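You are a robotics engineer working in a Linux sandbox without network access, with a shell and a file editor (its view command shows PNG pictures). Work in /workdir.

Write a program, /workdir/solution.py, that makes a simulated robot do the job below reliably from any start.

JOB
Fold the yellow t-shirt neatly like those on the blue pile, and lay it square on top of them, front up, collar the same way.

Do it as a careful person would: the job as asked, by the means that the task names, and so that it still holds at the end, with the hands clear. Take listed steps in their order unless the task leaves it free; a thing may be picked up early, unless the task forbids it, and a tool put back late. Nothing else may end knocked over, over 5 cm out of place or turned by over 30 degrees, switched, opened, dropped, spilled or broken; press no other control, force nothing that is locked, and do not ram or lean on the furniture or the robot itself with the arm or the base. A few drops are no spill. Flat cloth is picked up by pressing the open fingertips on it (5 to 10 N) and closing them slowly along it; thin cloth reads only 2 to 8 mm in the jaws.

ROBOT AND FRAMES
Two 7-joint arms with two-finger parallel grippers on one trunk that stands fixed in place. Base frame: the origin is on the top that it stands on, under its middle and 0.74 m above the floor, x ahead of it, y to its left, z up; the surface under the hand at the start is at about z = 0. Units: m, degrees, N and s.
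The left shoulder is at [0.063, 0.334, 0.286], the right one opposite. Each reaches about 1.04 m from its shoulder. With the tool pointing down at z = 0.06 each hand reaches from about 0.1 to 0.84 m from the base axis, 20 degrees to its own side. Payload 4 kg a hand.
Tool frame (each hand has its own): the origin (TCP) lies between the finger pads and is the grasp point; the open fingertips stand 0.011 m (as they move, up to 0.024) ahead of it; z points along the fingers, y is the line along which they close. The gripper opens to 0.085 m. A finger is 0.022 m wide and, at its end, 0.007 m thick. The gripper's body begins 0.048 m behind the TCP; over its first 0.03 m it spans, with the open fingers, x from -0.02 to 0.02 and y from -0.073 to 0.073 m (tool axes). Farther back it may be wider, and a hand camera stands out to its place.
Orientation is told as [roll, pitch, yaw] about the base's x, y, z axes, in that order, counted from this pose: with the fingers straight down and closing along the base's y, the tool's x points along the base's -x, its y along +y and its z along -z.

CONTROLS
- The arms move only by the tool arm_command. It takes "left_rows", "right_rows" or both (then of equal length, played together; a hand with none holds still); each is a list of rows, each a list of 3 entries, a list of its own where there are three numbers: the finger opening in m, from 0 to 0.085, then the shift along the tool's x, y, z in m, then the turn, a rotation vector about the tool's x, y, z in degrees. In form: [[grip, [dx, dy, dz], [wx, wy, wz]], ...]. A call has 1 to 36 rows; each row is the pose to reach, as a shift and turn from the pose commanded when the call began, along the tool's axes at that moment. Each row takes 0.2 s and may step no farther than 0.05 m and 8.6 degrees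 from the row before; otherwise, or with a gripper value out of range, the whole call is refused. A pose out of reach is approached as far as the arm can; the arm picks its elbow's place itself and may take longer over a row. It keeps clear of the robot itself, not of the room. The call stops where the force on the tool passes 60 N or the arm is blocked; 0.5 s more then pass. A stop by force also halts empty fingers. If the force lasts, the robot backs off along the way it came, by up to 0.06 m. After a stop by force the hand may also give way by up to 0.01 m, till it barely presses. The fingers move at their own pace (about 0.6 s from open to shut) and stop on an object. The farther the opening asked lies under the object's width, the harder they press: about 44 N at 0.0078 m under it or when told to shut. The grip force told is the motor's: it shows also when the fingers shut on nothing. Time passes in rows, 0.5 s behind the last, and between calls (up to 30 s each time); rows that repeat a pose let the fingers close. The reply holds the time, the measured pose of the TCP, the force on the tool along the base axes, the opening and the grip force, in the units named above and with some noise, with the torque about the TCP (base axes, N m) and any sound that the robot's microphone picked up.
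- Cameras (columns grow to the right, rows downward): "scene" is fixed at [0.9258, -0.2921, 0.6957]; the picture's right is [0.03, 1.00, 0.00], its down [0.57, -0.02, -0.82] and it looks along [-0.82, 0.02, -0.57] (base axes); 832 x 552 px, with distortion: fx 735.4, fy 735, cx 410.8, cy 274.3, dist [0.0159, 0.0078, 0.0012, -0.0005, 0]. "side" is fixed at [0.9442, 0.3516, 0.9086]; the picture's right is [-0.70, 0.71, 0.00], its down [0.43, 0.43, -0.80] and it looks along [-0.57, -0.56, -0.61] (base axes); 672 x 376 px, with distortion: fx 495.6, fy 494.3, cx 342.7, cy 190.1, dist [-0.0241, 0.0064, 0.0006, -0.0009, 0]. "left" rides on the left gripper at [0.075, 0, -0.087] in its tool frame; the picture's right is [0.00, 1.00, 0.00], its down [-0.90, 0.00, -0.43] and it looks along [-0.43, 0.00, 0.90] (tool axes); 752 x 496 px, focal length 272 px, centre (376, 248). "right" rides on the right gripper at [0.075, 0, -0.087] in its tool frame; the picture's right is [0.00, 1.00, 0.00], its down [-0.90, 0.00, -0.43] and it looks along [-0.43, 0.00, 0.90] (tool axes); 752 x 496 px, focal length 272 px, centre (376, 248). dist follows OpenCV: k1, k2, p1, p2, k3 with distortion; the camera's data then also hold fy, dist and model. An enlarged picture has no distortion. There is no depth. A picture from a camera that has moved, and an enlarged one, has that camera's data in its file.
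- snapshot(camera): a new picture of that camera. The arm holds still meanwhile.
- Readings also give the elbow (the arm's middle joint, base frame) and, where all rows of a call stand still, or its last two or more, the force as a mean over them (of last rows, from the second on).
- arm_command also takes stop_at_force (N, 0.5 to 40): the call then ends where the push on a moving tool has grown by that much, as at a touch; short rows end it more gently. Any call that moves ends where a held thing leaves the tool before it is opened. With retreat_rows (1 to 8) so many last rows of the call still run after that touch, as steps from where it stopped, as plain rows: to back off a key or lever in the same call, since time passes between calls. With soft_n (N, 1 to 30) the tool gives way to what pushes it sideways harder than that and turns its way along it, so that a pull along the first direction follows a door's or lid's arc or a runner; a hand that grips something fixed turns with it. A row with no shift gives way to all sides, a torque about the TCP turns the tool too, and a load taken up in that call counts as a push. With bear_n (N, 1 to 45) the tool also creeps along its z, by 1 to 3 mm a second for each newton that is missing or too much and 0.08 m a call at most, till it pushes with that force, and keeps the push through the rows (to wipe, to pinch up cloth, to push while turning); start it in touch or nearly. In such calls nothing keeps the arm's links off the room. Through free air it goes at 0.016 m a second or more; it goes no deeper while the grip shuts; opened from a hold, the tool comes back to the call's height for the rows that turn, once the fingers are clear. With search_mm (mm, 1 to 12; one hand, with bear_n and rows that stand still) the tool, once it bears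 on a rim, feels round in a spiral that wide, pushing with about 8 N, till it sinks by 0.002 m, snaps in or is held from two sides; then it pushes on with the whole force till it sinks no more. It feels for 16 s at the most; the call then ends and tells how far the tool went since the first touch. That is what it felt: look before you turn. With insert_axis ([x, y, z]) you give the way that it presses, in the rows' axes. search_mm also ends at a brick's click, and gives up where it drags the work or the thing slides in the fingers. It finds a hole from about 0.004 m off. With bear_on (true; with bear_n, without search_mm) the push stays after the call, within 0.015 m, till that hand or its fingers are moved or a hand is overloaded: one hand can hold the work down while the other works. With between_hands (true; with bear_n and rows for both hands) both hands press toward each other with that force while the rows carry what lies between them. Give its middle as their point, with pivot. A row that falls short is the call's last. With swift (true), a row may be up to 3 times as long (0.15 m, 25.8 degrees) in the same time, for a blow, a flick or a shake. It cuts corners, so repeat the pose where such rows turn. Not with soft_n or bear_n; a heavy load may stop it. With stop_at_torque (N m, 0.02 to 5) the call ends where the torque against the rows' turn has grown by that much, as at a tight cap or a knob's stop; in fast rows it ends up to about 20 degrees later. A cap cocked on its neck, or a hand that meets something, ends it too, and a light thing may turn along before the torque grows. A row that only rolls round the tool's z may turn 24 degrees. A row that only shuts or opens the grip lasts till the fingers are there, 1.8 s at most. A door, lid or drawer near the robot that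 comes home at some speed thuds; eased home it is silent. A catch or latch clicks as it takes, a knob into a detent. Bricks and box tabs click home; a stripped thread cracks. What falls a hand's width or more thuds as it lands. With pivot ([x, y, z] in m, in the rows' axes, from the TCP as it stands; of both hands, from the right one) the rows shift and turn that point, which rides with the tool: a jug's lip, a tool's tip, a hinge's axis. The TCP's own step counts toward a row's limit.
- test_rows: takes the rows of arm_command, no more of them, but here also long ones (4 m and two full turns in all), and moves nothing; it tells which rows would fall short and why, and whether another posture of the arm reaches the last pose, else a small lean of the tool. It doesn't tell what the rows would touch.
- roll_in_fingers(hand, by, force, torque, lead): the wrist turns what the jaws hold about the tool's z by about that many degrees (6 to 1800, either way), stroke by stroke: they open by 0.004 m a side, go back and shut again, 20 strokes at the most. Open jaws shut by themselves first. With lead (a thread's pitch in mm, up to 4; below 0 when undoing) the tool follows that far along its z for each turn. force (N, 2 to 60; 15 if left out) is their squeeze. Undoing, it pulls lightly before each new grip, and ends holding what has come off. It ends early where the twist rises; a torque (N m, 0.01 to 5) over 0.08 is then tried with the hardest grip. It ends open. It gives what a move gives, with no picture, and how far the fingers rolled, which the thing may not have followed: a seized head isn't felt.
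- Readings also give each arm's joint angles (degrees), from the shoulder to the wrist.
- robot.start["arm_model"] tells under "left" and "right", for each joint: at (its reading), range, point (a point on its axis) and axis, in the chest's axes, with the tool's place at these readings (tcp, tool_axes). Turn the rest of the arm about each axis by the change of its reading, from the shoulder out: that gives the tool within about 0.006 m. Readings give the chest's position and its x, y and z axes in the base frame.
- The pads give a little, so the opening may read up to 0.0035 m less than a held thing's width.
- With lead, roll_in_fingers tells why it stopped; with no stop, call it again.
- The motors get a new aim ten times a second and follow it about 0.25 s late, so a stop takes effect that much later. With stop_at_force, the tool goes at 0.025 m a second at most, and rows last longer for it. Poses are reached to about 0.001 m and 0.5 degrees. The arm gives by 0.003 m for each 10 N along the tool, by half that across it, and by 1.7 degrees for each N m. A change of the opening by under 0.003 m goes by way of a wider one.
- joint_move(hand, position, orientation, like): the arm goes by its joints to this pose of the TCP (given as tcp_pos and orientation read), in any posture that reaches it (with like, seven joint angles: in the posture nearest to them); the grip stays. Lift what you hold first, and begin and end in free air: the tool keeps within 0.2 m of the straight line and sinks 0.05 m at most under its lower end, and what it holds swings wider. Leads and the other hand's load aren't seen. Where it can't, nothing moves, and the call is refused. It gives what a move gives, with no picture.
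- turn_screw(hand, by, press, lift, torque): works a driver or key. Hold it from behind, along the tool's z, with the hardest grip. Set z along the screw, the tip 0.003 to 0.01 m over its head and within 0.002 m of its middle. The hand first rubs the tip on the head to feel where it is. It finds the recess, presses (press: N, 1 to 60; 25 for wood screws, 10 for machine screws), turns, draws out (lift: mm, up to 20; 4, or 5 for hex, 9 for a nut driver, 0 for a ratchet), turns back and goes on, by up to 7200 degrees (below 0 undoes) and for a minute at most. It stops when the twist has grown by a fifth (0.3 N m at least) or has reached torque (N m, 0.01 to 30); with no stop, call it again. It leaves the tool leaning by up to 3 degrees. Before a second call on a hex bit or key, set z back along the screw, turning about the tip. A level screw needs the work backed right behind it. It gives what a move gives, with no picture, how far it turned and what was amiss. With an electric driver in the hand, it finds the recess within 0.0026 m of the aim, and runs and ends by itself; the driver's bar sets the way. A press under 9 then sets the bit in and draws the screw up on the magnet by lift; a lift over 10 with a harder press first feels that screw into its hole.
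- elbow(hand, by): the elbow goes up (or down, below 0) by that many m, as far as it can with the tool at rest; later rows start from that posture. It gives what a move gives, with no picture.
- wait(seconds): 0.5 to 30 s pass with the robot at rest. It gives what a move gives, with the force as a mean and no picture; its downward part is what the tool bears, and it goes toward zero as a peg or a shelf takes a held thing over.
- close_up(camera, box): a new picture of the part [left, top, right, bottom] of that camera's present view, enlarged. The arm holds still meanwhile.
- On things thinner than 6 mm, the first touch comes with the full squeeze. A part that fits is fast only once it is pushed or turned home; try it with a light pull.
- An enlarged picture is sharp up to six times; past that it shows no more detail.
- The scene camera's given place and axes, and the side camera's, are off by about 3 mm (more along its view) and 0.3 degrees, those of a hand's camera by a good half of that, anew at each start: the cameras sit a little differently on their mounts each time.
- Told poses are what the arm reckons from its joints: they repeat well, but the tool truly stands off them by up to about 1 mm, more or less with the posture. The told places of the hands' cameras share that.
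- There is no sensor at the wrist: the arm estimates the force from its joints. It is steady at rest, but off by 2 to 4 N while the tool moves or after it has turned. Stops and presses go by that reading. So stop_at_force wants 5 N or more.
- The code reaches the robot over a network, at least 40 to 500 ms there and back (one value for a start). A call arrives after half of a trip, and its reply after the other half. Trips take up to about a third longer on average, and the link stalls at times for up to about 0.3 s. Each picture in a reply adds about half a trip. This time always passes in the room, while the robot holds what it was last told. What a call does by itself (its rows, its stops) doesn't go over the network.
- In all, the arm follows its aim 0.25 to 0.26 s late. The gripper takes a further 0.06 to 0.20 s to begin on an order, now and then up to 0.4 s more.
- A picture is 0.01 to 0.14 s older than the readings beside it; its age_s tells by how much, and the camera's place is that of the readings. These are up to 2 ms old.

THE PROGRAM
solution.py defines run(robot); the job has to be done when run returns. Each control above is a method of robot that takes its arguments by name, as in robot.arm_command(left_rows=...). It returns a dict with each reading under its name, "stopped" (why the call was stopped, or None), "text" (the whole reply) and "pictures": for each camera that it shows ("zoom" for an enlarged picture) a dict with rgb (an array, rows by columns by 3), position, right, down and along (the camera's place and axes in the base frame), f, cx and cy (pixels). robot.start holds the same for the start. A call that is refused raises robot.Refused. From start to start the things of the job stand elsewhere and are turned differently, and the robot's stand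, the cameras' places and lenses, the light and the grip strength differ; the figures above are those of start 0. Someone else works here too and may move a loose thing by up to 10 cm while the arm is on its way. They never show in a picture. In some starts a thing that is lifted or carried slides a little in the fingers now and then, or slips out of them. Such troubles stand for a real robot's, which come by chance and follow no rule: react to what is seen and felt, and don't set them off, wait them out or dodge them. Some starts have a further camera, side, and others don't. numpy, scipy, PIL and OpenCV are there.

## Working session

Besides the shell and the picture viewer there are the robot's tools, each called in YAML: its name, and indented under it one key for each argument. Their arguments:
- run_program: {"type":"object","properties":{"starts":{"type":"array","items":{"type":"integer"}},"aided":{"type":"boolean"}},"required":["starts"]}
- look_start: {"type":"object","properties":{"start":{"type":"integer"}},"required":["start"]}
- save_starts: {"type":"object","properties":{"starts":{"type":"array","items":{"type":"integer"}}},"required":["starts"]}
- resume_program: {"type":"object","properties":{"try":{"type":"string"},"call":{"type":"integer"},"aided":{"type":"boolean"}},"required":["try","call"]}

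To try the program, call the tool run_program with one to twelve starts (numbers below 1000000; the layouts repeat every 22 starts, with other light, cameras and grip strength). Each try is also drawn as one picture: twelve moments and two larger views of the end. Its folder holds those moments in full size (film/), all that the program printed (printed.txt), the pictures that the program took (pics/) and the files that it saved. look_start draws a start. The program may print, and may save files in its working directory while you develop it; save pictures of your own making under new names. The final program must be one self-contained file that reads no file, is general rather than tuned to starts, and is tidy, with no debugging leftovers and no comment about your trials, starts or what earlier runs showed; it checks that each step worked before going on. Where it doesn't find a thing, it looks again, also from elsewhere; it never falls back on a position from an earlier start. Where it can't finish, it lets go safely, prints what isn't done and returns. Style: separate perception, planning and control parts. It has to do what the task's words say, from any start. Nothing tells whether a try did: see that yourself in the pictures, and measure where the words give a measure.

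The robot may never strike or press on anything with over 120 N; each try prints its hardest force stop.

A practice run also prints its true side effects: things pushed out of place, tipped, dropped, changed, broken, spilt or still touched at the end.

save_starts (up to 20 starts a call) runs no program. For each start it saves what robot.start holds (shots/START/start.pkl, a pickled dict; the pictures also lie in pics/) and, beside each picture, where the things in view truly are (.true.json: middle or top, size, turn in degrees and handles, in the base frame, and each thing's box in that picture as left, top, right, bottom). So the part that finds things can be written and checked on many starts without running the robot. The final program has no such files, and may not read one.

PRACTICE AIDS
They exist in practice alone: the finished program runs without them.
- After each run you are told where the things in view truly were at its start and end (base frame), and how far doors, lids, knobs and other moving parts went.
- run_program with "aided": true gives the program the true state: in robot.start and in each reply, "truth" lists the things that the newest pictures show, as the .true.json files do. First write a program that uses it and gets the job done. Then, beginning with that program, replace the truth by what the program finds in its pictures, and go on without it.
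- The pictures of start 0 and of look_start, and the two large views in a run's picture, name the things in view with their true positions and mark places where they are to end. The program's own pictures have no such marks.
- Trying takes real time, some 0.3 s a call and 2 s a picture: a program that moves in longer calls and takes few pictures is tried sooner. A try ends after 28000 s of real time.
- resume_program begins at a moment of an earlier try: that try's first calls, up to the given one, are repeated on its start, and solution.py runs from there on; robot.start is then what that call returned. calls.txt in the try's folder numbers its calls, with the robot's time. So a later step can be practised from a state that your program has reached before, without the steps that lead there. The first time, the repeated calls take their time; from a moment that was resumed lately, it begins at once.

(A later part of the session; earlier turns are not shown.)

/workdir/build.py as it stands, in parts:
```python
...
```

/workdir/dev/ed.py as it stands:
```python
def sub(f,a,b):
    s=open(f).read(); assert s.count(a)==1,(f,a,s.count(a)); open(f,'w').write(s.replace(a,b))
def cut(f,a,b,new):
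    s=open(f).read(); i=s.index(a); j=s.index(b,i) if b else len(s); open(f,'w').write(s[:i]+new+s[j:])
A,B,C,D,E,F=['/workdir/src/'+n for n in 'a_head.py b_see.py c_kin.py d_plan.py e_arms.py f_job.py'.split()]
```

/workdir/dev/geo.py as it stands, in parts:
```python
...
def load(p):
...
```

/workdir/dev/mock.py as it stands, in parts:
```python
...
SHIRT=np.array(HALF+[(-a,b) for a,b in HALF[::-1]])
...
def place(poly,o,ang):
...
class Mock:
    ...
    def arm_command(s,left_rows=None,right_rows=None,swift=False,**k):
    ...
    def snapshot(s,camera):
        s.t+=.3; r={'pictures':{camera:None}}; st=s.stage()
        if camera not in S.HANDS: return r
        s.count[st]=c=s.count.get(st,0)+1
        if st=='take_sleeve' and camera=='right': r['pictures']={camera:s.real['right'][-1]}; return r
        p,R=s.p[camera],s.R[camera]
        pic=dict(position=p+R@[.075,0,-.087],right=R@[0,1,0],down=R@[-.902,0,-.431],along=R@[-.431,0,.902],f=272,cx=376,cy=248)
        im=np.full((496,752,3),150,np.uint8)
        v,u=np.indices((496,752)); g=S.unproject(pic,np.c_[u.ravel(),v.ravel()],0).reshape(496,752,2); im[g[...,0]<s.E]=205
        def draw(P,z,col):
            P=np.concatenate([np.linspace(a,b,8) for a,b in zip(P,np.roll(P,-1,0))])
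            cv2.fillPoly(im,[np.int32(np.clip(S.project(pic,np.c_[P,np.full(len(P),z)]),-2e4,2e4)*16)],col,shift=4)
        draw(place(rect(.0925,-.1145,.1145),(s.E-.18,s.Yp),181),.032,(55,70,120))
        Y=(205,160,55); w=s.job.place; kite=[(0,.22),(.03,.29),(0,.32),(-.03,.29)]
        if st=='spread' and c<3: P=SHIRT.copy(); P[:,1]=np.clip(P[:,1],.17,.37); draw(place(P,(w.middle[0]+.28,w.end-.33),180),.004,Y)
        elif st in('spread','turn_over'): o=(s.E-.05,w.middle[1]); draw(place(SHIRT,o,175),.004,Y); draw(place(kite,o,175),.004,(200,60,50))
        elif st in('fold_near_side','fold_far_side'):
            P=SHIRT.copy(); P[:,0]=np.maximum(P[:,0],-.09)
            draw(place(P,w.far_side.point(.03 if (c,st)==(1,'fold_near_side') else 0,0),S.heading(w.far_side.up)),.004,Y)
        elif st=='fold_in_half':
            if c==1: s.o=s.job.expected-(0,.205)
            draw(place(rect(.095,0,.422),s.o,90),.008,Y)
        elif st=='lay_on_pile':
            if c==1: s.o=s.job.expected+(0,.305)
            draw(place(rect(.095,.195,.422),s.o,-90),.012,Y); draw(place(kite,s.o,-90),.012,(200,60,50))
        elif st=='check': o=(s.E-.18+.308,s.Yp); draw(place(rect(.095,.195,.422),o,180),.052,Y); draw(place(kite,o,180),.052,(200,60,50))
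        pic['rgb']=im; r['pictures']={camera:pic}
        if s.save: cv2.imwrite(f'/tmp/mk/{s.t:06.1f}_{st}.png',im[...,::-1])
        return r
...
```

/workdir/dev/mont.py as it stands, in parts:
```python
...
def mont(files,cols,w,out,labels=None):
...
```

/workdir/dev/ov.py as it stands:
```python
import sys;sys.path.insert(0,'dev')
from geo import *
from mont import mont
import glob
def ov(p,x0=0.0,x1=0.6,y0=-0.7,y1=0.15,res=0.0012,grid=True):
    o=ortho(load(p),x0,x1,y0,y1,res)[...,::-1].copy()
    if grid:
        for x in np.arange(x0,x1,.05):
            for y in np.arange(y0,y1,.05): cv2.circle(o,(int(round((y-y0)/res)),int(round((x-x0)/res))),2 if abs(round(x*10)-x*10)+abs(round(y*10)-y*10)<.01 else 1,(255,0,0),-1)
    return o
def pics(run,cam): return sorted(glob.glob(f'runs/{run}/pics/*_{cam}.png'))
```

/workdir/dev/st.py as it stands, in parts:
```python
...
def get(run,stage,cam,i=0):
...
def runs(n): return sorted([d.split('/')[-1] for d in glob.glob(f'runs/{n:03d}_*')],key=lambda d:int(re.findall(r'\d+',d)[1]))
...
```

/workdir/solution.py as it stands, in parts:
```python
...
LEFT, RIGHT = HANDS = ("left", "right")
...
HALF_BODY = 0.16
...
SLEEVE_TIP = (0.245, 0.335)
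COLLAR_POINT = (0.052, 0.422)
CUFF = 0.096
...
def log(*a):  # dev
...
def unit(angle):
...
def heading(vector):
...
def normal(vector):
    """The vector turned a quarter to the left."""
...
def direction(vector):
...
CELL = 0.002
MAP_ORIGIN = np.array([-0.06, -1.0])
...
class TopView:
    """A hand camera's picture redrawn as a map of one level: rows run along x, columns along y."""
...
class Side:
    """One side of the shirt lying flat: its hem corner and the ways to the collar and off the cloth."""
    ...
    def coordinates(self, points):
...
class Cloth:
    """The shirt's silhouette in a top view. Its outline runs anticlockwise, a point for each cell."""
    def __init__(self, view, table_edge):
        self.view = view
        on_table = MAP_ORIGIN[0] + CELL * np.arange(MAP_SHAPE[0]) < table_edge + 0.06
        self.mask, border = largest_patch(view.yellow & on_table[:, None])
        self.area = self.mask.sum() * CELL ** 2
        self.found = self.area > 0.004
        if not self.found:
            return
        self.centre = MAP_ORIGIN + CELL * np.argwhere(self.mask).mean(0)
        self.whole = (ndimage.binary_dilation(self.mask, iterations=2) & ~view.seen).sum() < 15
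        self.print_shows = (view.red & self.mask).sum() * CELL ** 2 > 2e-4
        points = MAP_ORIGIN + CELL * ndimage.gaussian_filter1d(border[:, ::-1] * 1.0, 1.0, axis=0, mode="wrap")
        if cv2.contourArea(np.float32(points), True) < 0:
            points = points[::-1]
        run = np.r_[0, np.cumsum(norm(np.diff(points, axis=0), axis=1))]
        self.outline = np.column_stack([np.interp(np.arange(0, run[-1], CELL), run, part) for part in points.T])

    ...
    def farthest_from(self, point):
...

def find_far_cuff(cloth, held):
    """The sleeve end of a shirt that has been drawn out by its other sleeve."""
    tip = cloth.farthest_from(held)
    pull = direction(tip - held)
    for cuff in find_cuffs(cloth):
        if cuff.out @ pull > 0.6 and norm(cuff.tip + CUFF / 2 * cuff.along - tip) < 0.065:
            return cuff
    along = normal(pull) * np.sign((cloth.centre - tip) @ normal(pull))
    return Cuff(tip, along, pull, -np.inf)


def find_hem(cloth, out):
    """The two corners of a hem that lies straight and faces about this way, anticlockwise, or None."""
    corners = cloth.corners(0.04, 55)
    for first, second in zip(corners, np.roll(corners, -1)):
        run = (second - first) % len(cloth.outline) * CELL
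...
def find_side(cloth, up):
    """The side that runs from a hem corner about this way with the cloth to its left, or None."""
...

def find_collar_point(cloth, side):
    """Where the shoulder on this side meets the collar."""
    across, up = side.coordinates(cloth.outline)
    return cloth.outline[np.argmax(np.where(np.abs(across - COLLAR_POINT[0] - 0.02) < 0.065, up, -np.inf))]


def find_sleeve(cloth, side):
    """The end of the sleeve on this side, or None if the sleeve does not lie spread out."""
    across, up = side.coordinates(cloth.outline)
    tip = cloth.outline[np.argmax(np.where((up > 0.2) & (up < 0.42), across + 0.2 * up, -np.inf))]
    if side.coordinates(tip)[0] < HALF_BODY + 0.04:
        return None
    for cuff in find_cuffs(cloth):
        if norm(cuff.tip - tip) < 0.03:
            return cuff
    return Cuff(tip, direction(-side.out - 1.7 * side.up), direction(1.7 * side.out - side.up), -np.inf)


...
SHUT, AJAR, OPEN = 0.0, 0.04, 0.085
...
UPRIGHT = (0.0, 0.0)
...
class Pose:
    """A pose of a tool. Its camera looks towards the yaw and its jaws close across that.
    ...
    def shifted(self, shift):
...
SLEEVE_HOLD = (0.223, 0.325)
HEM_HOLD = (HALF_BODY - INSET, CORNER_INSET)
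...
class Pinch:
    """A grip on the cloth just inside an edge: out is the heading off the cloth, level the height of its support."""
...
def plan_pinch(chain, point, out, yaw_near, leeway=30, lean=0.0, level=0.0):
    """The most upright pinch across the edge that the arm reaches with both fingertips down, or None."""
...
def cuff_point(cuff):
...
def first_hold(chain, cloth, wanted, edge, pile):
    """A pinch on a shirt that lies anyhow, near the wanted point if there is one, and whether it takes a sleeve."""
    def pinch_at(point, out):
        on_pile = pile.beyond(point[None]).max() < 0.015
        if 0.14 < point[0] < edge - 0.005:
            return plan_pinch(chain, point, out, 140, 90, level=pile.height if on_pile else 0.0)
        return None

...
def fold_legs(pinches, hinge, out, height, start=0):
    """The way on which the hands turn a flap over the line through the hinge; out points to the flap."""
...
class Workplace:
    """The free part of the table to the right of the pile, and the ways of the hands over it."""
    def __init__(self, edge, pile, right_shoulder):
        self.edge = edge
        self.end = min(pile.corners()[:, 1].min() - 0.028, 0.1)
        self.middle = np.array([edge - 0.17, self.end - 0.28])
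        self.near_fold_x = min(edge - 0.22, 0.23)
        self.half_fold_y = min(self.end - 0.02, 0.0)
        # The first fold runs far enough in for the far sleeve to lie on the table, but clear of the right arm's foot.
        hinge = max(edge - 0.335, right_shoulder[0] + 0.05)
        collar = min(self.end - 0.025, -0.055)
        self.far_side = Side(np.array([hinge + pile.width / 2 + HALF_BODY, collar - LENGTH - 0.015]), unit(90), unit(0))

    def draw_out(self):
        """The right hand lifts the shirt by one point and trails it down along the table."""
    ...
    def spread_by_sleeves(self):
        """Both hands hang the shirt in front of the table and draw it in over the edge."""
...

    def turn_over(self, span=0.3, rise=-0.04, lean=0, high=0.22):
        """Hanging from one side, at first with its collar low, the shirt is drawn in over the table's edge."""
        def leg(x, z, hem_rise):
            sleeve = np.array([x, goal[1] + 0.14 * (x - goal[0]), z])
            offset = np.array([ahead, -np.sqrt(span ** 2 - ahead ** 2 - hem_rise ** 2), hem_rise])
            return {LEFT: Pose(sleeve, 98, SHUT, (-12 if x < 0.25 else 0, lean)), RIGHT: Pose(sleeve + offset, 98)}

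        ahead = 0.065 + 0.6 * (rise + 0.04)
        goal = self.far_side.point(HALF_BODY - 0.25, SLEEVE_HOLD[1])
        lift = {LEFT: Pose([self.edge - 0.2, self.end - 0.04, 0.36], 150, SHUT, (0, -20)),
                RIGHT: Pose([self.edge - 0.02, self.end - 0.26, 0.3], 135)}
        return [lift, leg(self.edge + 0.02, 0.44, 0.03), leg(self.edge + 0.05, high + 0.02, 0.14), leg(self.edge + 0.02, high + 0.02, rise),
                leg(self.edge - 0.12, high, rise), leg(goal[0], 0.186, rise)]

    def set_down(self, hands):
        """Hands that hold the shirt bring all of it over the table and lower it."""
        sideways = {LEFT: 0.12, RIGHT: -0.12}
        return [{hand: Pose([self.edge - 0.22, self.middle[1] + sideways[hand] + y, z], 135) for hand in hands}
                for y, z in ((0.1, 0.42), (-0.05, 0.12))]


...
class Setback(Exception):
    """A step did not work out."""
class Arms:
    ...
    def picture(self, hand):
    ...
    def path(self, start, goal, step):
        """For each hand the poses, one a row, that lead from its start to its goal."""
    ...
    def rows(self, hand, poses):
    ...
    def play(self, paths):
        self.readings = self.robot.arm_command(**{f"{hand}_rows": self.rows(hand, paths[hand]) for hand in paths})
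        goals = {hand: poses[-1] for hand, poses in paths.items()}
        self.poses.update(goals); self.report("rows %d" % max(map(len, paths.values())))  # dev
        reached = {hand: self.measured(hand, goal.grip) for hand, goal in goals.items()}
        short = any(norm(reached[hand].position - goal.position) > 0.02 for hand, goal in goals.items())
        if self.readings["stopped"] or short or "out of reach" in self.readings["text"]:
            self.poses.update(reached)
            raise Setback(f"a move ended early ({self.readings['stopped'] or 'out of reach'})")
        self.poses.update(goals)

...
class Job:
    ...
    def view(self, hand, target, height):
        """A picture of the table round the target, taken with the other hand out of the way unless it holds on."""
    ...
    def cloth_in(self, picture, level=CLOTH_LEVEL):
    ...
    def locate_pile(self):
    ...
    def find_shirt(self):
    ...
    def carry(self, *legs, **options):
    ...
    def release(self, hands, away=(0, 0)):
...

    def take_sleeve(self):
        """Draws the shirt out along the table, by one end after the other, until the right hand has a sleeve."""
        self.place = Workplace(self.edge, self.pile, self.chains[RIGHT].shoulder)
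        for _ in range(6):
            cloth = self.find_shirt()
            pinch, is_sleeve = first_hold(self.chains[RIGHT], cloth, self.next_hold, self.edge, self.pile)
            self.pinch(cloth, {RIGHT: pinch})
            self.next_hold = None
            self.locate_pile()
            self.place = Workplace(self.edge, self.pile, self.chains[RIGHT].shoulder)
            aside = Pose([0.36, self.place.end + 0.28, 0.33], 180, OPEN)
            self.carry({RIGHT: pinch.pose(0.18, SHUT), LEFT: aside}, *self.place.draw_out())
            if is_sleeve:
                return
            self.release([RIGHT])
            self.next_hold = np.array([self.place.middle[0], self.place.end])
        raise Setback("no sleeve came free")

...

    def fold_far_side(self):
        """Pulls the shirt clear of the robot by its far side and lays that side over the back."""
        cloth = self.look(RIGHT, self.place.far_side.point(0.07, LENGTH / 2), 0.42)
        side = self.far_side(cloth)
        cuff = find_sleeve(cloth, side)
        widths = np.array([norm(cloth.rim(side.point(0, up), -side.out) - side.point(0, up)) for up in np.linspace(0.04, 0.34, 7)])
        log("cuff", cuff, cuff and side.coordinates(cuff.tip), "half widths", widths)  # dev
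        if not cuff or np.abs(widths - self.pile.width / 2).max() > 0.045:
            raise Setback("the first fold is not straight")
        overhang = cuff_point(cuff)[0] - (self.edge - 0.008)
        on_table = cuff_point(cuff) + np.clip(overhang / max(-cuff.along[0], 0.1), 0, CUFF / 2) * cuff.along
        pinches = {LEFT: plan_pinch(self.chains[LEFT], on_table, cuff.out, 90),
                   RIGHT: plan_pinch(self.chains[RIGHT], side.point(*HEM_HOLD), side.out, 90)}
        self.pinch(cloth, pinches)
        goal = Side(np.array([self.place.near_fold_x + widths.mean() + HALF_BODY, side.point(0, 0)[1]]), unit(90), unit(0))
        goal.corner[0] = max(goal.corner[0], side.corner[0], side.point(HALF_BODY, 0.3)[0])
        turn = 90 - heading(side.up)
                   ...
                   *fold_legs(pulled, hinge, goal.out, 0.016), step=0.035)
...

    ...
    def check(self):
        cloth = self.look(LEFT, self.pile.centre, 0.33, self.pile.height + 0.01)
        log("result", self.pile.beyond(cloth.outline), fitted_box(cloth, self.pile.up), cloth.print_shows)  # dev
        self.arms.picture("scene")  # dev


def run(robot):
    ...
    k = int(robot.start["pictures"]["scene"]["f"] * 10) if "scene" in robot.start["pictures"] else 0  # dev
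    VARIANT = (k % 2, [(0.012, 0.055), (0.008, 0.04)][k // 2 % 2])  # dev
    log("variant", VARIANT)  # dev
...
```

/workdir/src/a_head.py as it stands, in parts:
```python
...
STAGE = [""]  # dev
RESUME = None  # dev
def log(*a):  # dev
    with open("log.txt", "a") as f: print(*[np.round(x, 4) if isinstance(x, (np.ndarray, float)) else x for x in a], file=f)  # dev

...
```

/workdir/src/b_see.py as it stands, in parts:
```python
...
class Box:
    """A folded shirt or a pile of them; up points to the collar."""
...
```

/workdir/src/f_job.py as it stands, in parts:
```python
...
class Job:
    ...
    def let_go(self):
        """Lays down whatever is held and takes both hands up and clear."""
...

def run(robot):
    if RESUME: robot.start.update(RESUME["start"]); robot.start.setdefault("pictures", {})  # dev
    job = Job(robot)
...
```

View /workdir/dev/m.png

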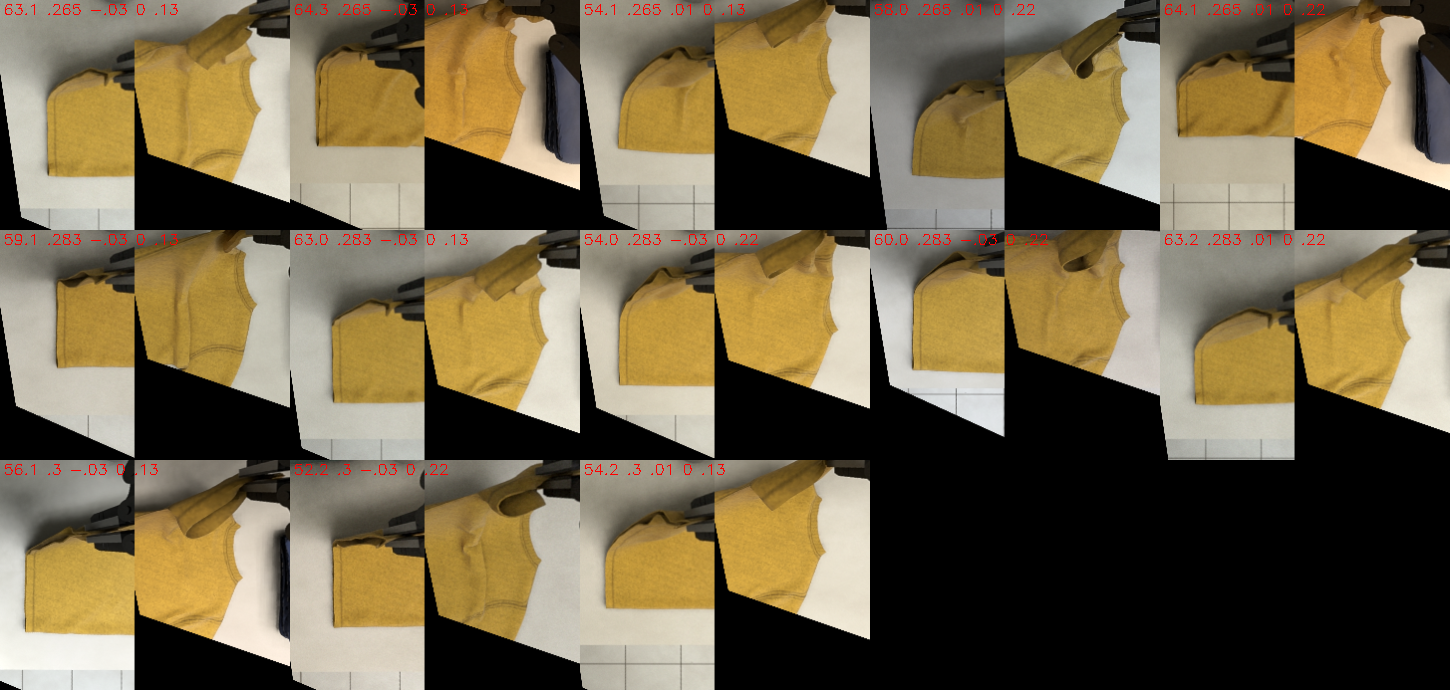

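```bash
cd /workdir; cat dev/geo.py dev/mont.py; python3 - <<'E'
import sys; sys.path.insert(0,'dev')
from st import *
import solution as S
ims=[];lab=[]
for n in (8,10,11):
  for r in runs(n):
    f=get(r,'spread','left',0)
    if not f: continue
    L=open(f'runs/{r}/log.txt').read()
    m=re.search(r'far cuff Cuff\(tip=array\(\[(.*?)\]\), along=array\(\[(.*?)\]\).*score=(.*)\)',L)
    box=(0.1,0.52,-0.55,0.2); res=0.0026
    im=ov(f,*box,res=res,grid=False)
    if m:
        t=np.array(eval('['+m[1]+']')); a=np.array(eval('['+m[2]+']'))
        P=lambda p:(int((p[1]-box[2])/res),int((p[0]-box[0])/res))
        cv2.circle(im,P(t),3,(255,0,0),-1); cv2.line(im,P(t),P(t+.05*a),(255,0,0),1)
    ims.append(im); lab.append(r[1:3]+'_'+r[9:]+' '+(m[3][:5] if m else ''))
mont(ims,6,290,'dev/m.png',lab)
E
```

```text
import numpy as np, cv2, json, pickle
def project(cam,P):
    d=np.asarray(P,float)-np.asarray(cam['position'])
    z=d@np.asarray(cam['along']); zz=np.where(z>1e-3,z,1e-3)
    x=d@np.asarray(cam['right'])/zz; y=d@np.asarray(cam['down'])/zz
    if cam.get('dist') is not None:
        k1,k2,p1,p2,k3=cam['dist']; r2=np.minimum(x*x+y*y,2); s=1+k1*r2+k2*r2*r2+k3*r2**3
        x,y=x*s+2*p1*x*y+p2*(r2+2*x*x),y*s+p1*(r2+2*y*y)+2*p2*x*y
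    u=cam['f']*x+cam['cx']; v=cam.get('fy',cam['f'])*y+cam['cy']
    u=np.where(z>1e-3,u,-1e4)
    return np.stack([u,v],-1)
def ortho(cam,x0=-0.3,x1=0.7,y0=-1.1,y1=0.7,res=0.002,z=0):
    X,Y=np.meshgrid(np.arange(x0,x1,res),np.arange(y0,y1,res),indexing='ij')
    uv=project(cam,np.stack([X,Y,np.full_like(X,z)],-1)).astype(np.float32)
    return cv2.remap(cam['rgb'],uv[...,0]-.5,uv[...,1]-.5,cv2.INTER_LINEAR)
def load(p):
    c=json.load(open(p[:-4]+'.json')); c={k:(np.array(v) if isinstance(v,list) else v) for k,v in c.items()}; c['rgb']=cv2.imread(p)[...,::-1].copy(); return c
import sys,cv2,numpy as np
def mont(files,cols,w,out,labels=None):
    ims=[]
    for i,f in enumerate(files):
        im=cv2.imread(f) if isinstance(f,str) else f
        im=cv2.resize(im,(w,int(im.shape[0]*w/im.shape[1])),interpolation=cv2.INTER_AREA)
        lab=labels[i] if labels else (f.split('/')[-1][:-4] if isinstance(f,str) else str(i))
        cv2.putText(im,lab,(3,14),0,0.5,(0,0,255),1)
        ims.append(im)
    h=max(i.shape[0] for i in ims)
    rows=(len(ims)+cols-1)//cols
    M=np.zeros((rows*h,cols*w,3),np.uint8)
    for i,im in enumerate(ims):
        r,c=divmod(i,cols); M[r*h:r*h+im.shape[0],c*w:c*w+w]=im
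    cv2.imwrite(out,M)
if __name__=='__main__':
    mont(sys.argv[4:],int(sys.argv[2]),int(sys.argv[3]),sys.argv[1])
```

View /workdir/dev/m.png

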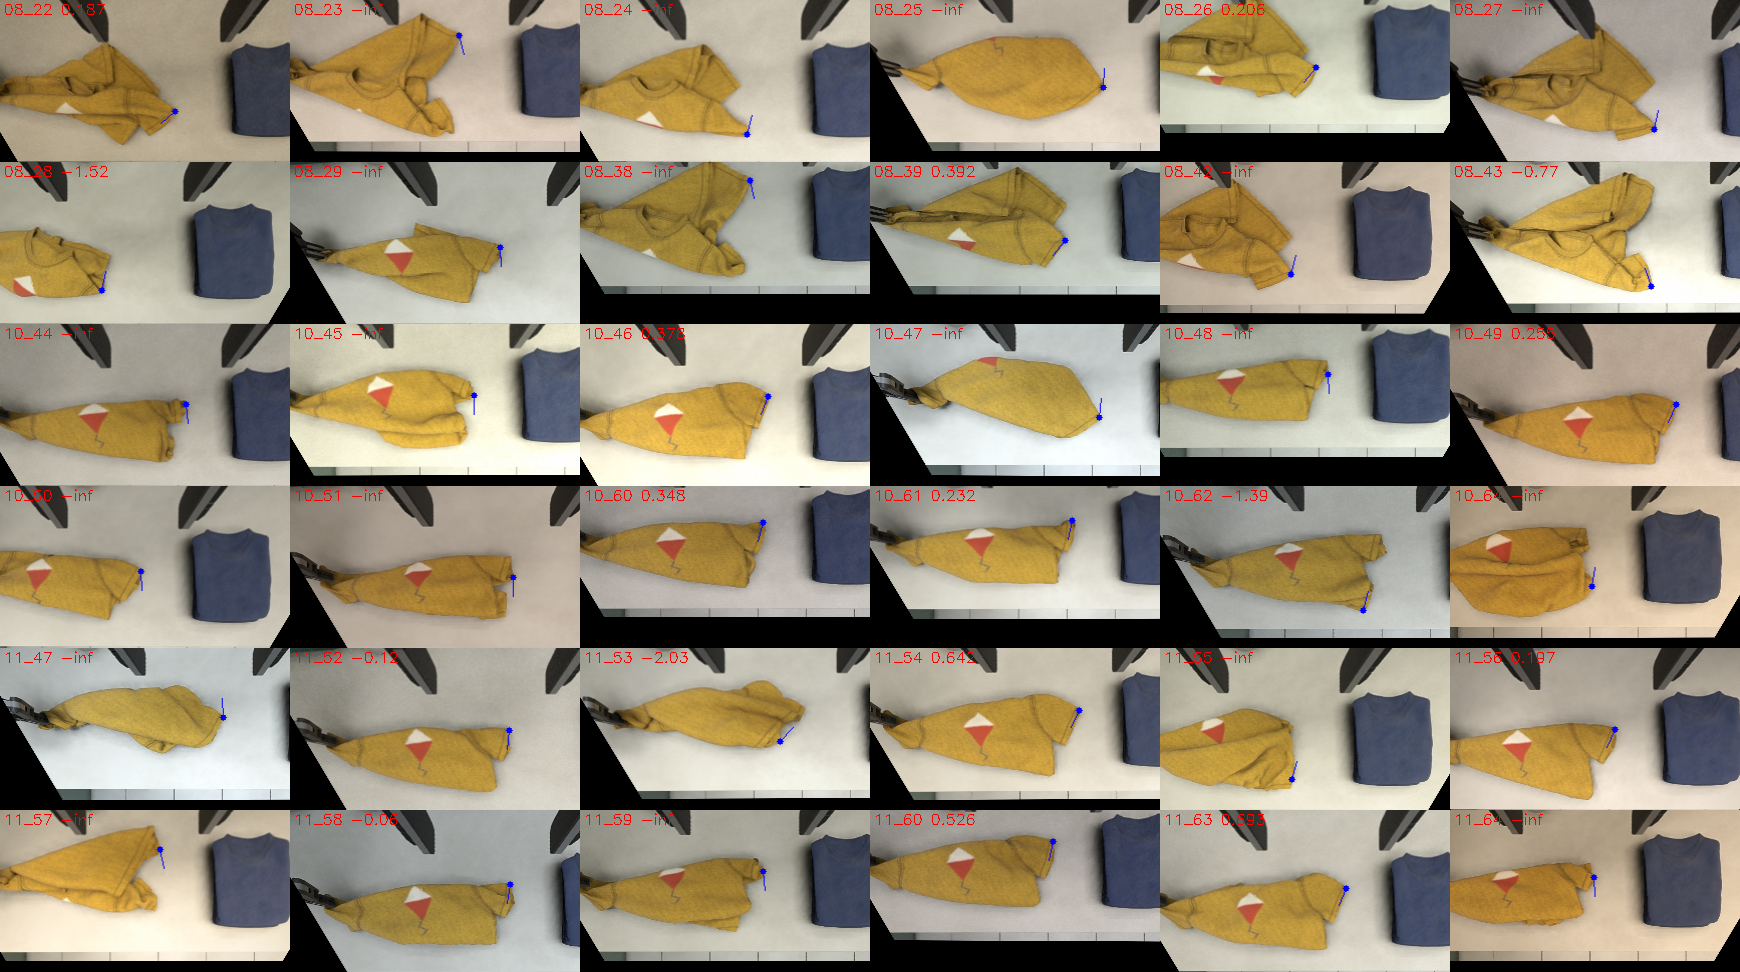

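```bash
cd /workdir; python3 - <<'E'
import sys; sys.path.insert(0,'dev')
from st import *
import solution as S
from numpy.linalg import norm
for n in (10,11):
  for r in runs(n):
    f=get(r,'spread','left',0)
    if not f: continue
    L=open(f'runs/{r}/log.txt').read()
    s=eval(re.search(r'===== spread\nSTATE (.*)',L)[1]); held=np.array(s['poses']['right'][0][:2])
    c=S.Cloth(S.TopView(load(f)),s['edge'])
    red=c.view.red&c.mask
    yaw=re.search(r"pinch \{'right': Pinch\(.*?out=(.*?), yaw=(.*?),",L)
    ok='hem [Side' in L
    if red.sum()<10: print(r,'no red',yaw[1][:5],yaw[2][:5],ok); continue
    k=S.MAP_ORIGIN+S.CELL*np.median(np.argwhere(red),0); w=S.direction(k-held)
    lat=(c.outline-held)@S.normal(w); d=norm(c.outline-held,axis=1)
    i=np.argmax(np.where(lat>-0.0,d,0)); j=np.argmax(d)
    print(r,yaw[1][:5],yaw[2][:5],'red %.1f'%(red.sum()*.04),'kd %.3f'%norm(k-held),'tip %.3f lat %.3f'%(d[i],lat[i]),'far %.3f lat %.3f'%(d[j],lat[j]),ok)
E
```

```text
010_start44 -43.7 226.2 red 14.3 kd 0.192 tip 0.430 lat 0.039 far 0.430 lat 0.039 True
010_start45 -67.6 202.3 red 13.4 kd 0.191 tip 0.421 lat 0.000 far 0.424 lat -0.015 False
010_start46 -62.0 207.9 red 14.8 kd 0.181 tip 0.440 lat 0.071 far 0.440 lat 0.071 True
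010_start47 -36.4 53.55 red 2.2 kd 0.193 tip 0.210 lat 0.001 far 0.448 lat -0.272 True
010_start48 -49.2 220.7 red 11.5 kd 0.185 tip 0.435 lat 0.028 far 0.435 lat 0.028 True
010_start49 -78.8 191.1 red 14.7 kd 0.185 tip 0.438 lat 0.072 far 0.438 lat 0.072 True
010_start50 -80.0 189.9 red 12.2 kd 0.150 tip 0.410 lat 0.001 far 0.414 lat -0.006 True
010_start51 -47.4 222.5 red 10.6 kd 0.185 tip 0.424 lat 0.030 far 0.428 lat -0.019 True
010_start60 -49.8 220.1 red 16.3 kd 0.189 tip 0.427 lat 0.074 far 0.427 lat 0.074 True
010_start61 -47.9 222.0 red 14.0 kd 0.184 tip 0.429 lat 0.052 far 0.429 lat 0.052 True
010_start62 -44.2 225.7 red 14.7 kd 0.188 tip 0.433 lat 0.002 far 0.433 lat -0.000 False
010_start64 -66.4 203.5 red 15.0 kd 0.188 tip 0.406 lat 0.000 far 0.420 lat -0.126 True
011_start47 no red -37.4 52.58 False
011_start52 -67.4 202.5 red 13.9 kd 0.188 tip 0.419 lat 0.060 far 0.419 lat 0.060 True
011_start53 no red -34.6 55.33 False
011_start54 -70.3 199.6 red 14.8 kd 0.185 tip 0.441 lat 0.085 far 0.441 lat 0.085 True
011_start55 -63.8 206.1 red 12.2 kd 0.199 tip 0.385 lat 0.001 far 0.402 lat -0.146 False
011_start56 -48.3 221.6 red 13.7 kd 0.178 tip 0.426 lat 0.068 far 0.426 lat 0.068 True
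011_start57 no red -31.5 58.44 False
011_start58 -62.7 207.2 red 15.2 kd 0.188 tip 0.428 lat 0.019 far 0.428 lat 0.019 True
011_start59 -49.9 220.0 red 10.4 kd 0.190 tip 0.422 lat 0.001 far 0.422 lat -0.003 True
011_start60 -50.7 219.2 red 14.7 kd 0.188 tip 0.429 lat 0.067 far 0.429 lat 0.067 True
011_start63 -72.2 197.7 red 12.3 kd 0.184 tip 0.432 lat 0.074 far 0.432 lat 0.074 True
011_start64 -66.2 203.7 red 8.7 kd 0.195 tip 0.421 lat 0.003 far 0.421 lat 0.003 True
```

```bash
cd /workdir; grep -n -A5 "def draw_out" dev/src_008/*.py; grep -n "Setback\|hem " runs/010_start45/log.txt runs/010_start62/log.txt | head; python3 - <<'E'
import sys; sys.path.insert(0,'dev')
from st import *
ims=[];lab=[]
for n in (10,11):
  for r in runs(n):
    f=get(r,'turn_over','right',0)
    if not f: continue
    ims.append(ov(f,0.1,0.6,-0.55,0.2,res=.0026,grid=False)); lab.append(r[1:3]+'_'+r[9:])
mont(ims,6,290,'dev/m.png',lab)
E
```

```text
dev/src_008/d_plan.py:122:    def draw_out(self):
dev/src_008/d_plan.py-123-        """The right hand lifts the shirt by one point and trails it down along the table."""
dev/src_008/d_plan.py-124-        return [{RIGHT: Pose([self.middle[0], self.end - back, z], 90)}
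dev/src_008/d_plan.py-125-                for back, z in ((0.03, 0.51), (0.13, 0.42), (0.24, 0.28), (0.4, 0.13), (0.52, 0.06))]
dev/src_008/d_plan.py-126-
dev/src_008/d_plan.py-127-    def spread_by_sleeves(self):
runs/010_start45/log.txt:72:Setback in spread: the shirt slipped out of the fingers.
runs/010_start62/log.txt:87:Setback in turn_over: the shirt is not where it should be.
```

View /workdir/dev/m.png

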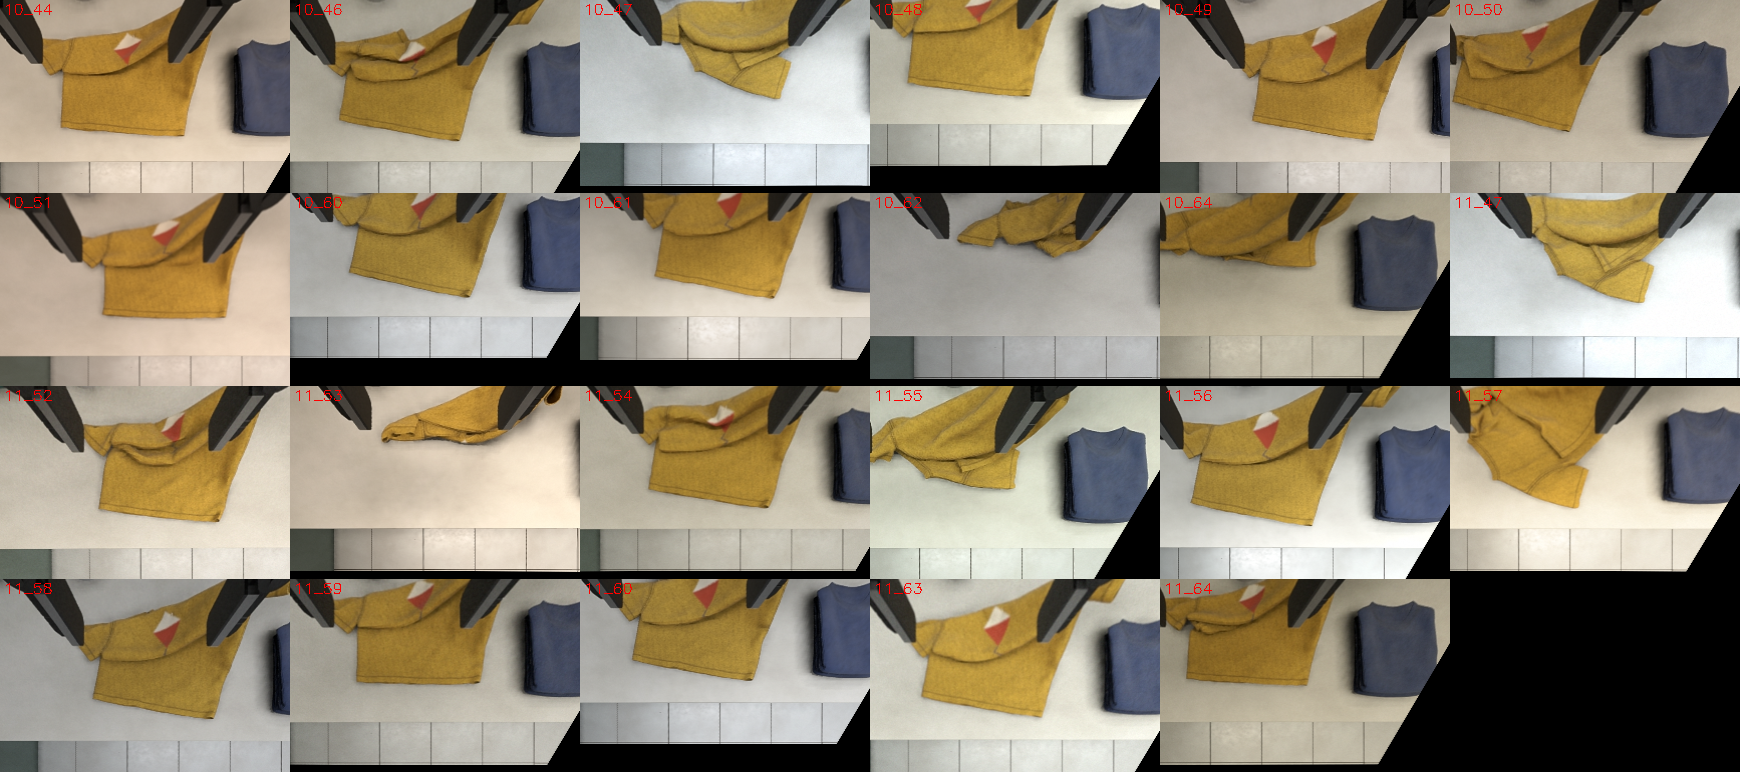

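```bash
cd /workdir; cp -r src dev/src_011; cat > /tmp/e1.py <<'E'
import sys; sys.path.insert(0,'/workdir/dev')
from ed import *
sub(A,"COLLAR_POINT = (0.052, 0.422)","COLLAR_POINT = (0.047, 0.427)")
sub(B,"""        self.print_shows = (view.red & self.mask).sum() * CELL ** 2 > 2e-4
""","""        self.motif = MAP_ORIGIN + CELL * np.argwhere(view.red & self.mask)
        self.front_shows = len(self.motif) * CELL ** 2 > 3e-4
""")
cut(B,"def find_far_cuff","    pull = direction",'''def find_far_cuff(cloth, held):
    """The sleeve end of a shirt that has been drawn out by its other sleeve, or None unless it lies free.

    The sleeve is the end that lies beyond the motif on the chest; the hem's corners lie off that line.
    """
    if not cloth.front_shows:
        return None
    aside = (cloth.outline - held) @ normal(direction(np.median(cloth.motif, axis=0) - held))
    reach = norm(cloth.outline - held, axis=1)
    index = np.argmax(np.where((aside > -0.03) & (aside < 0.11), reach, 0))
    log("far end", aside[index], reach[index], reach.max(), len(cloth.motif) * 0.04)  # dev
    if reach[index] < max(0.405, reach.max() - 0.03) or not -0.025 < aside[index] < 0.105:
        return None
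    tip = cloth.outline[index]
''')
cut(B,"def find_collar_point","def find_sleeve",'''def true_to_collar(cloth, side):
    """The side turned so that it fits the collar's point, and how much of its length is lost in creases."""
    across, up = side.coordinates(cloth.outline)
    point = cloth.outline[np.argmax(np.where(np.abs(across - COLLAR_POINT[0] - 0.02) < 0.065, up, -np.inf))]
    seen, flat = point - side.corner, side.point(*COLLAR_POINT) - side.corner
    way = unit(heading(side.up) + heading(seen) - heading(flat))
    return Side(side.corner, way, -normal(way)), norm(flat) - norm(seen)


''')
sub(D,"plan_pinch(chain, point, out, 140, 90,","plan_pinch(chain, point, out, 200, 90,")
cut(D,"    def draw_out(self)","    def spread_by",'''    def draw_out(self, yaw):
        """The right hand lifts the shirt by one point and trails it down along the table."""
        return [{RIGHT: Pose([self.middle[0], self.end - back, z], yaw)}
                for back, z in ((0.03, 0.56), (0.03, 0.56), (0.05, 0.5), (0.2, 0.29), (0.38, 0.13), (0.5, 0.06))]

''')
cut(D,"    def turn_over(self","    def set_down",'''    def gather(self):
        """The hands lift a sleeve and the hem corner under it."""
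        return {LEFT: Pose([self.edge - 0.2, self.end - 0.04, 0.36], 150, SHUT, (0, -20)),
                RIGHT: Pose([self.edge - 0.02, self.end - 0.26, 0.3], 135)}

    def lay_face_down(self):
        """Hanging from one side, at first with its collar low, the shirt is drawn in over the table's edge."""
        span, ahead = 0.29, 0.089
        goal = self.far_side.point(HALF_BODY - 0.25, SLEEVE_HOLD[1])
        legs = []
        for x, z, hem_rise in ((self.edge + 0.02, 0.44, 0.03), (self.edge + 0.05, 0.18, 0.14),
                               (self.edge + 0.02, 0.18, 0), (self.edge - 0.12, 0.16, 0), (goal[0], 0.186, 0)):
            sleeve = np.array([x, goal[1] + 0.14 * (x - goal[0]), z])
            hem = sleeve + [ahead, -np.sqrt(span ** 2 - ahead ** 2 - hem_rise ** 2), hem_rise]
            legs.append({LEFT: Pose(sleeve, 98, SHUT, (-12 if x < 0.25 else 0, 0)), RIGHT: Pose(hem, 98)})
        return legs

''')
sub(E,"""        self.readings = self.robot.arm_command(**{f"{hand}_rows": self.rows(hand, paths[hand]) for hand in paths})
""","""        try:
            self.readings = self.robot.arm_command(**{f"{hand}_rows": self.rows(hand, paths[hand]) for hand in paths})
        except self.robot.Refused as refusal:
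            raise Setback(f"a move was refused ({refusal})") from refusal
""")
cut(F,"    def take_sleeve","    def fold_far_side",'''    def draw_out(self, first, yaw):
        """Trails the shirt down along the table from the right hand and looks at it."""
        aside = Pose([0.36, self.place.end + 0.28, 0.33], 180, OPEN)
        self.carry({RIGHT: first, LEFT: aside}, *self.place.draw_out(yaw))
        return self.cloth_in(self.view(LEFT, self.place.middle + (0, 0.15), 0.25))

    def take_sleeve(self):
        """Draws the shirt out, by one end after the other, until the right hand has a sleeve and the other lies free."""
        self.place = Workplace(self.edge, self.pile, self.chains[RIGHT].shoulder)
        for _ in range(6):
            cloth = self.find_shirt()
            pinch, is_sleeve = first_hold(self.chains[RIGHT], cloth, self.next_hold, self.edge, self.pile)
            self.pinch(cloth, {RIGHT: pinch})
            self.next_hold = None
            self.locate_pile()
            self.place = Workplace(self.edge, self.pile, self.chains[RIGHT].shoulder)
            for yaw in (VARIANT[2], 170, 140) if is_sleeve else (170,):
                cloth = self.draw_out(self.arms.poses[RIGHT].shifted([0, 0, 0.16]), yaw)
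                held = self.arms.poses[RIGHT].position[:2]
                if is_sleeve and find_far_cuff(cloth, held):
                    return
            self.release([RIGHT])
            self.next_hold = cloth.farthest_from(held)
        raise Setback("no sleeve came free")

    def spread(self):
        """Takes the other sleeve too and lays the body out flat."""
        cloth = self.cloth_in(self.view(LEFT, self.place.middle + (0, 0.15), 0.25))
        cuff = find_far_cuff(cloth, self.arms.poses[RIGHT].position[:2])
        log("far cuff", cuff)  # dev
        if not cuff:
            raise Setback("the other sleeve does not lie free")
        self.pinch(cloth, {LEFT: plan_pinch(self.chains[LEFT], cuff_point(cuff), cuff.out, 170)})
        self.carry(*self.place.spread_by_sleeves())
        self.release([RIGHT])
        self.next_hold = self.arms.poses[RIGHT].position[:2]

    def turn_over(self):
        """Takes the hem corner under the held sleeve and lays the shirt face down."""
        cloth = self.cloth_in(self.view(RIGHT, self.place.middle + (0.08, 0), 0.28))
        hem = find_hem(cloth, unit(0))
        log("hem", hem)  # dev
        if not hem or norm(hem[1].corner - self.arms.poses[LEFT].position[:2]) < 0.13:
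            raise Setback("the hem does not lie straight")
        self.pinch(cloth, {RIGHT: plan_pinch(self.chains[RIGHT], hem[1].point(*HEM_HOLD), hem[1].out, 180)})
        self.next_hold = None
        self.carry(self.place.gather(), *self.place.lay_face_down())

    def far_side(self, hem_part, collar_part):
        """The far side of the shirt that lies on its face, and the length that it loses in creases."""
        side = find_side(hem_part, self.place.far_side.up)
        log("side", side, "want", self.place.far_side.corner)  # dev
        if hem_part.front_shows or collar_part.front_shows:
            raise Setback("the shirt does not lie on its face")
        if side: log("   true", true_to_collar(collar_part, side))  # dev
        return true_to_collar(collar_part, side) if side else (None, np.inf)

    def held_far_side(self):
        return self.far_side(*(self.cloth_in(self.arms.picture(hand)) for hand in (RIGHT, LEFT)))

    def shifted_hands(self, shift):
        return {hand: self.arms.poses[hand].shifted(shift) for hand in HANDS}

    def fold_near_side(self):
        """Draws the shirt in until the far sleeve is on the table, then lays the held side over the back."""
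        goal = self.place.far_side
        side, creased = self.held_far_side()
        for tolerance in (0.012, 0.016, 0.02):
            if creased < tolerance:
                break
            self.carry(self.shifted_hands([0.15, 0, 0.2]), *self.place.lay_face_down())
            side, creased = self.held_far_side()
        for _ in range(3):
            overhang = (side.point(HALF_BODY, 0.3) - goal.corner) @ goal.out if side else 0
            log("drag", overhang)  # dev
            if overhang < 0.008:
                break
            self.carry(self.shifted_hands(min(overhang, 0.06) * np.array([-0.5, 0, 0.9])))
            side, creased = self.held_far_side()
        if creased > 0.03:
            raise Setback("the shirt does not lie flat")
        self.carry(*self.place.near_fold(side), step=0.035)
        self.release(HANDS, 0.015 * side.out)

''')
sub(D,"    def set_down",'''    def near_fold(self, side):
        """The hands lay the side that they hold over the back; side is the other one."""
        held = {hand: Pinch(side.point(-across, up), heading(-side.out) + slant, heading(side.up) + slant, lean)
                for hand, (across, up), slant, lean in ((LEFT, SLEEVE_HOLD, 30, (-5, -10)), (RIGHT, HEM_HOLD, 0, UPRIGHT))}
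        legs = fold_legs(held, side.point(-self.width / 2, 0), -side.out, 0.012, start=90)
        for leg in legs:
            leg[RIGHT].position[0] = max(leg[RIGHT].position[0], self.foot + 0.025)
        return legs

    def set_down''')
sub(D,"        hinge = max(edge - 0.335, right_shoulder[0] + 0.05)\n","        self.width, self.foot = pile.width, right_shoulder[0] + 0.05\n        hinge = max(edge - 0.335, self.foot)\n")
sub(F,"""        side = self.far_side(cloth)
        cuff = find_sleeve""","""        side, creased = self.far_side(cloth, cloth)
        if creased > 0.035:
            raise Setback("the shirt does not lie flat")
        cuff = find_sleeve""")
sub(F,"cloth.print_shows)  # dev","cloth.front_shows)  # dev")
sub(F,"[k // 2 % 2])","[k // 2 % 2], (175, 150)[k // 4 % 2])")
E
python3 /tmp/e1.py; grep -n print_shows src/*; python3 build.py; python3 - <<'E'
import sys; sys.path.insert(0,'dev')
from tr import *
import solution as S
for r in runs(11):
    L=open(f'runs/{r}/log.txt').read()
    for i,v in enumerate(re.findall(r'TRIAL (.*)',L)):
        v=eval(v)
        if get(r,'trial','right',i) and v[2]==0 and v[1]>-0.05:
            s=eval(re.search(r'===== spread\nSTATE (.*)',L)[1])
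            c=[S.Cloth(S.TopView({**load(get(r,'trial',h,i)),'shut':1}),s['edge']) for h in('right','left')]
            sd=S.find_side(c[0],S.unit(90))
            t=sd and S.true_to_collar(c[1],sd)
            print(r,i,v,[len(x.motif) for x in c],sd and ('%.1f %.1f %.3f'%(S.heading(sd.up),S.heading(t[0].up),t[1]),sd.corner-[s['edge'],0]))
E
```

```text
1222 lines
011_start52 2 (0.3, -0.03, 0, 0.22) [0, 0] ('90.0 92.8 0.010', array([-0.09 , -0.474]))
011_start54 0 (0.283, -0.03, 0, 0.22) [0, 0] ('88.5 89.4 -0.004', array([-0.064, -0.482]))
011_start54 1 (0.265, 0.01, 0, 0.13) [0, 0] ('85.5 89.7 -0.001', array([-0.074, -0.482]))
011_start54 2 (0.3, 0.01, 0, 0.13) [0, 0] ('90.0 89.8 -0.005', array([-0.075, -0.507]))
011_start56 1 (0.3, -0.03, 0, 0.13) [0, 0] ('88.2 89.1 -0.001', array([-0.078, -0.51 ]))
011_start58 0 (0.265, 0.01, 0, 0.22) [0, 0] ('87.1 89.8 -0.000', array([-0.071, -0.474]))
011_start59 1 (0.283, -0.03, 0, 0.13) [0, 1] ('90.0 92.3 0.027', array([-0.099, -0.448]))
011_start60 0 (0.283, -0.03, 0, 0.22) [0, 0] ('87.6 88.9 -0.001', array([-0.041, -0.476]))
011_start63 0 (0.283, -0.03, 0, 0.13) [0, 0] ('90.0 91.5 -0.002', array([-0.077, -0.474]))
011_start63 1 (0.265, -0.03, 0, 0.13) [0, 0] ('90.0 92.8 0.001', array([-0.069, -0.464]))
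011_start63 2 (0.283, 0.01, 0, 0.22) [0, 0] ('92.2 92.8 -0.005', array([-0.07, -0.49]))
011_start64 1 (0.265, 0.01, 0, 0.22) [0, 0] ('91.3 89.4 0.008', array([-0.098, -0.522]))
011_start64 3 (0.265, -0.03, 0, 0.13) [0, 0] ('88.6 90.2 0.013', array([-0.081, -0.508]))
```

```bash
cd /workdir; cat > /tmp/e2.py <<'E'
import sys; sys.path.insert(0,'/workdir/dev')
from ed import *
cut(F,"\ndef run(robot)",None,'''    def work(self):
        """Takes the steps in turn. A miss is tried again at once; after a worse setback the folding begins anew."""
        steps = [self.survey, self.take_sleeve, self.spread, self.turn_over, self.fold_near_side,
                 self.fold_far_side, self.fold_in_half, self.lay_on_pile, self.check]
        index = misses = restarts = 0
        if RESUME: index = RESUME["index"]  # dev
        while index < len(steps):
            log("=====", steps[index].__name__); STAGE[0] = steps[index].__name__  # dev
            if self.pile: log("STATE", repr(dict(index=index, clock=self.arms.readings["clock"], edge=float(self.edge), pile=[np.array(v).tolist() for v in vars(self.pile).values()], expected=np.array(self.expected).tolist(), poses={h: [np.array(v).tolist() for v in vars(p).values()] for h, p in self.arms.poses.items()})))  # dev
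            try:
                steps[index]()
                index, misses = index + 1, 0
            except Setback as setback:
                print(f"Setback in {steps[index].__name__}: {setback}.")
                log(f"Setback in {steps[index].__name__}: {setback}.")  # dev
                misses += 1
                if isinstance(setback, Missed) and misses < 3:
                    continue
                if self.arms.readings["clock"] > GIVE_UP: return  # dev
                self.let_go()
                if index == 0 or restarts == 6:
                    print(f"Not done: the shirt does not lie folded on the pile, because {setback}.")
                    return
                index, misses, restarts = 1, 0, restarts + 1
        print("Done: the shirt lies folded on the pile.")


def run(robot):
    if RESUME: robot.start.update(RESUME["start"]); robot.start.setdefault("pictures", {})  # dev
    job = Job(robot)
    global VARIANT  # dev
    k = int(robot.start["pictures"]["scene"]["f"] * 10) if "scene" in robot.start["pictures"] else 0  # dev
    VARIANT = (k % 2, [(0.012, 0.055), (0.008, 0.04)][k // 2 % 2], (175, 150)[k // 4 % 2])  # dev
    if RESUME:  # dev
        job.edge, job.expected = RESUME["edge"], np.array(RESUME["expected"])  # dev
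        job.pile = Box(*(np.array(v) if isinstance(v, list) else v for v in RESUME["pile"]))  # dev
        job.place = Workplace(job.edge, job.pile, job.chains[RIGHT].shoulder)  # dev
        job.arms.poses = {h: Pose(*p) for h, p in RESUME["poses"].items()}  # dev
        VARIANT = RESUME.get("variant") or VARIANT  # dev
    log("variant", VARIANT)  # dev
    try: return job.work()  # dev
    except Exception: log(traceback.format_exc()); print("CRASH"); return  # dev
    job.work()
''')
sub(A,"RESUME = None  # dev\n","RESUME = None  # dev\nGIVE_UP = 90  # dev\n")
sub('/workdir/dev/mock.py',"""        if st=='spread' and c<3: P=SHIRT.copy(); P[:,1]=np.clip(P[:,1],.17,.37); draw(place(P,(w.middle[0]+.28,w.end-.33),180),.004,Y)""",
"""        if st=='spread' and c<3 or st=='take_sleeve': P=SHIRT.copy(); P[:,1]=np.clip(P[:,1],.17,.37); o=(w.middle[0]+.28,w.end-.31); draw(place(P,o,180),.004,Y); draw(place(kite,o,180),.004,(200,60,50))""")
E
python3 /tmp/e2.py; python3 build.py; time python3 dev/mock.py
```

```text
1237 lines
CRASH
0 t=94 {('fold_in_half', 'arms'): 0.023}
CRASH
1 t=94 {('fold_in_half', 'arms'): 0.025}
CRASH
3 t=98 {('fold_in_half', 'arms'): 0.025}
CRASH
4 t=97 {('fold_in_half', 'arms'): 0.025}
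CRASH
6 t=94 {('fold_in_half', 'arms'): 0.027}
CRASH
7 t=98 {('fold_in_half', 'arms'): 0.024}
CRASH
9 t=98 {('fold_in_half', 'arms'): 0.025}
CRASH
16 t=97 {('fold_in_half', 'arms'): 0.024}
CRASH
17 t=97 {('fold_in_half', 'arms'): 0.024}
CRASH
18 t=98 {('fold_in_half', 'arms'): 0.025}
CRASH
20 t=94 {('fold_near_side', 'arms'): 0.028, ('fold_in_half', 'arms'): 0.029}
CRASH
21 t=97 {('fold_in_half', 'arms'): 0.025}
real	0m37.841s
user	0m52.814s
sys	0m2.727s
```

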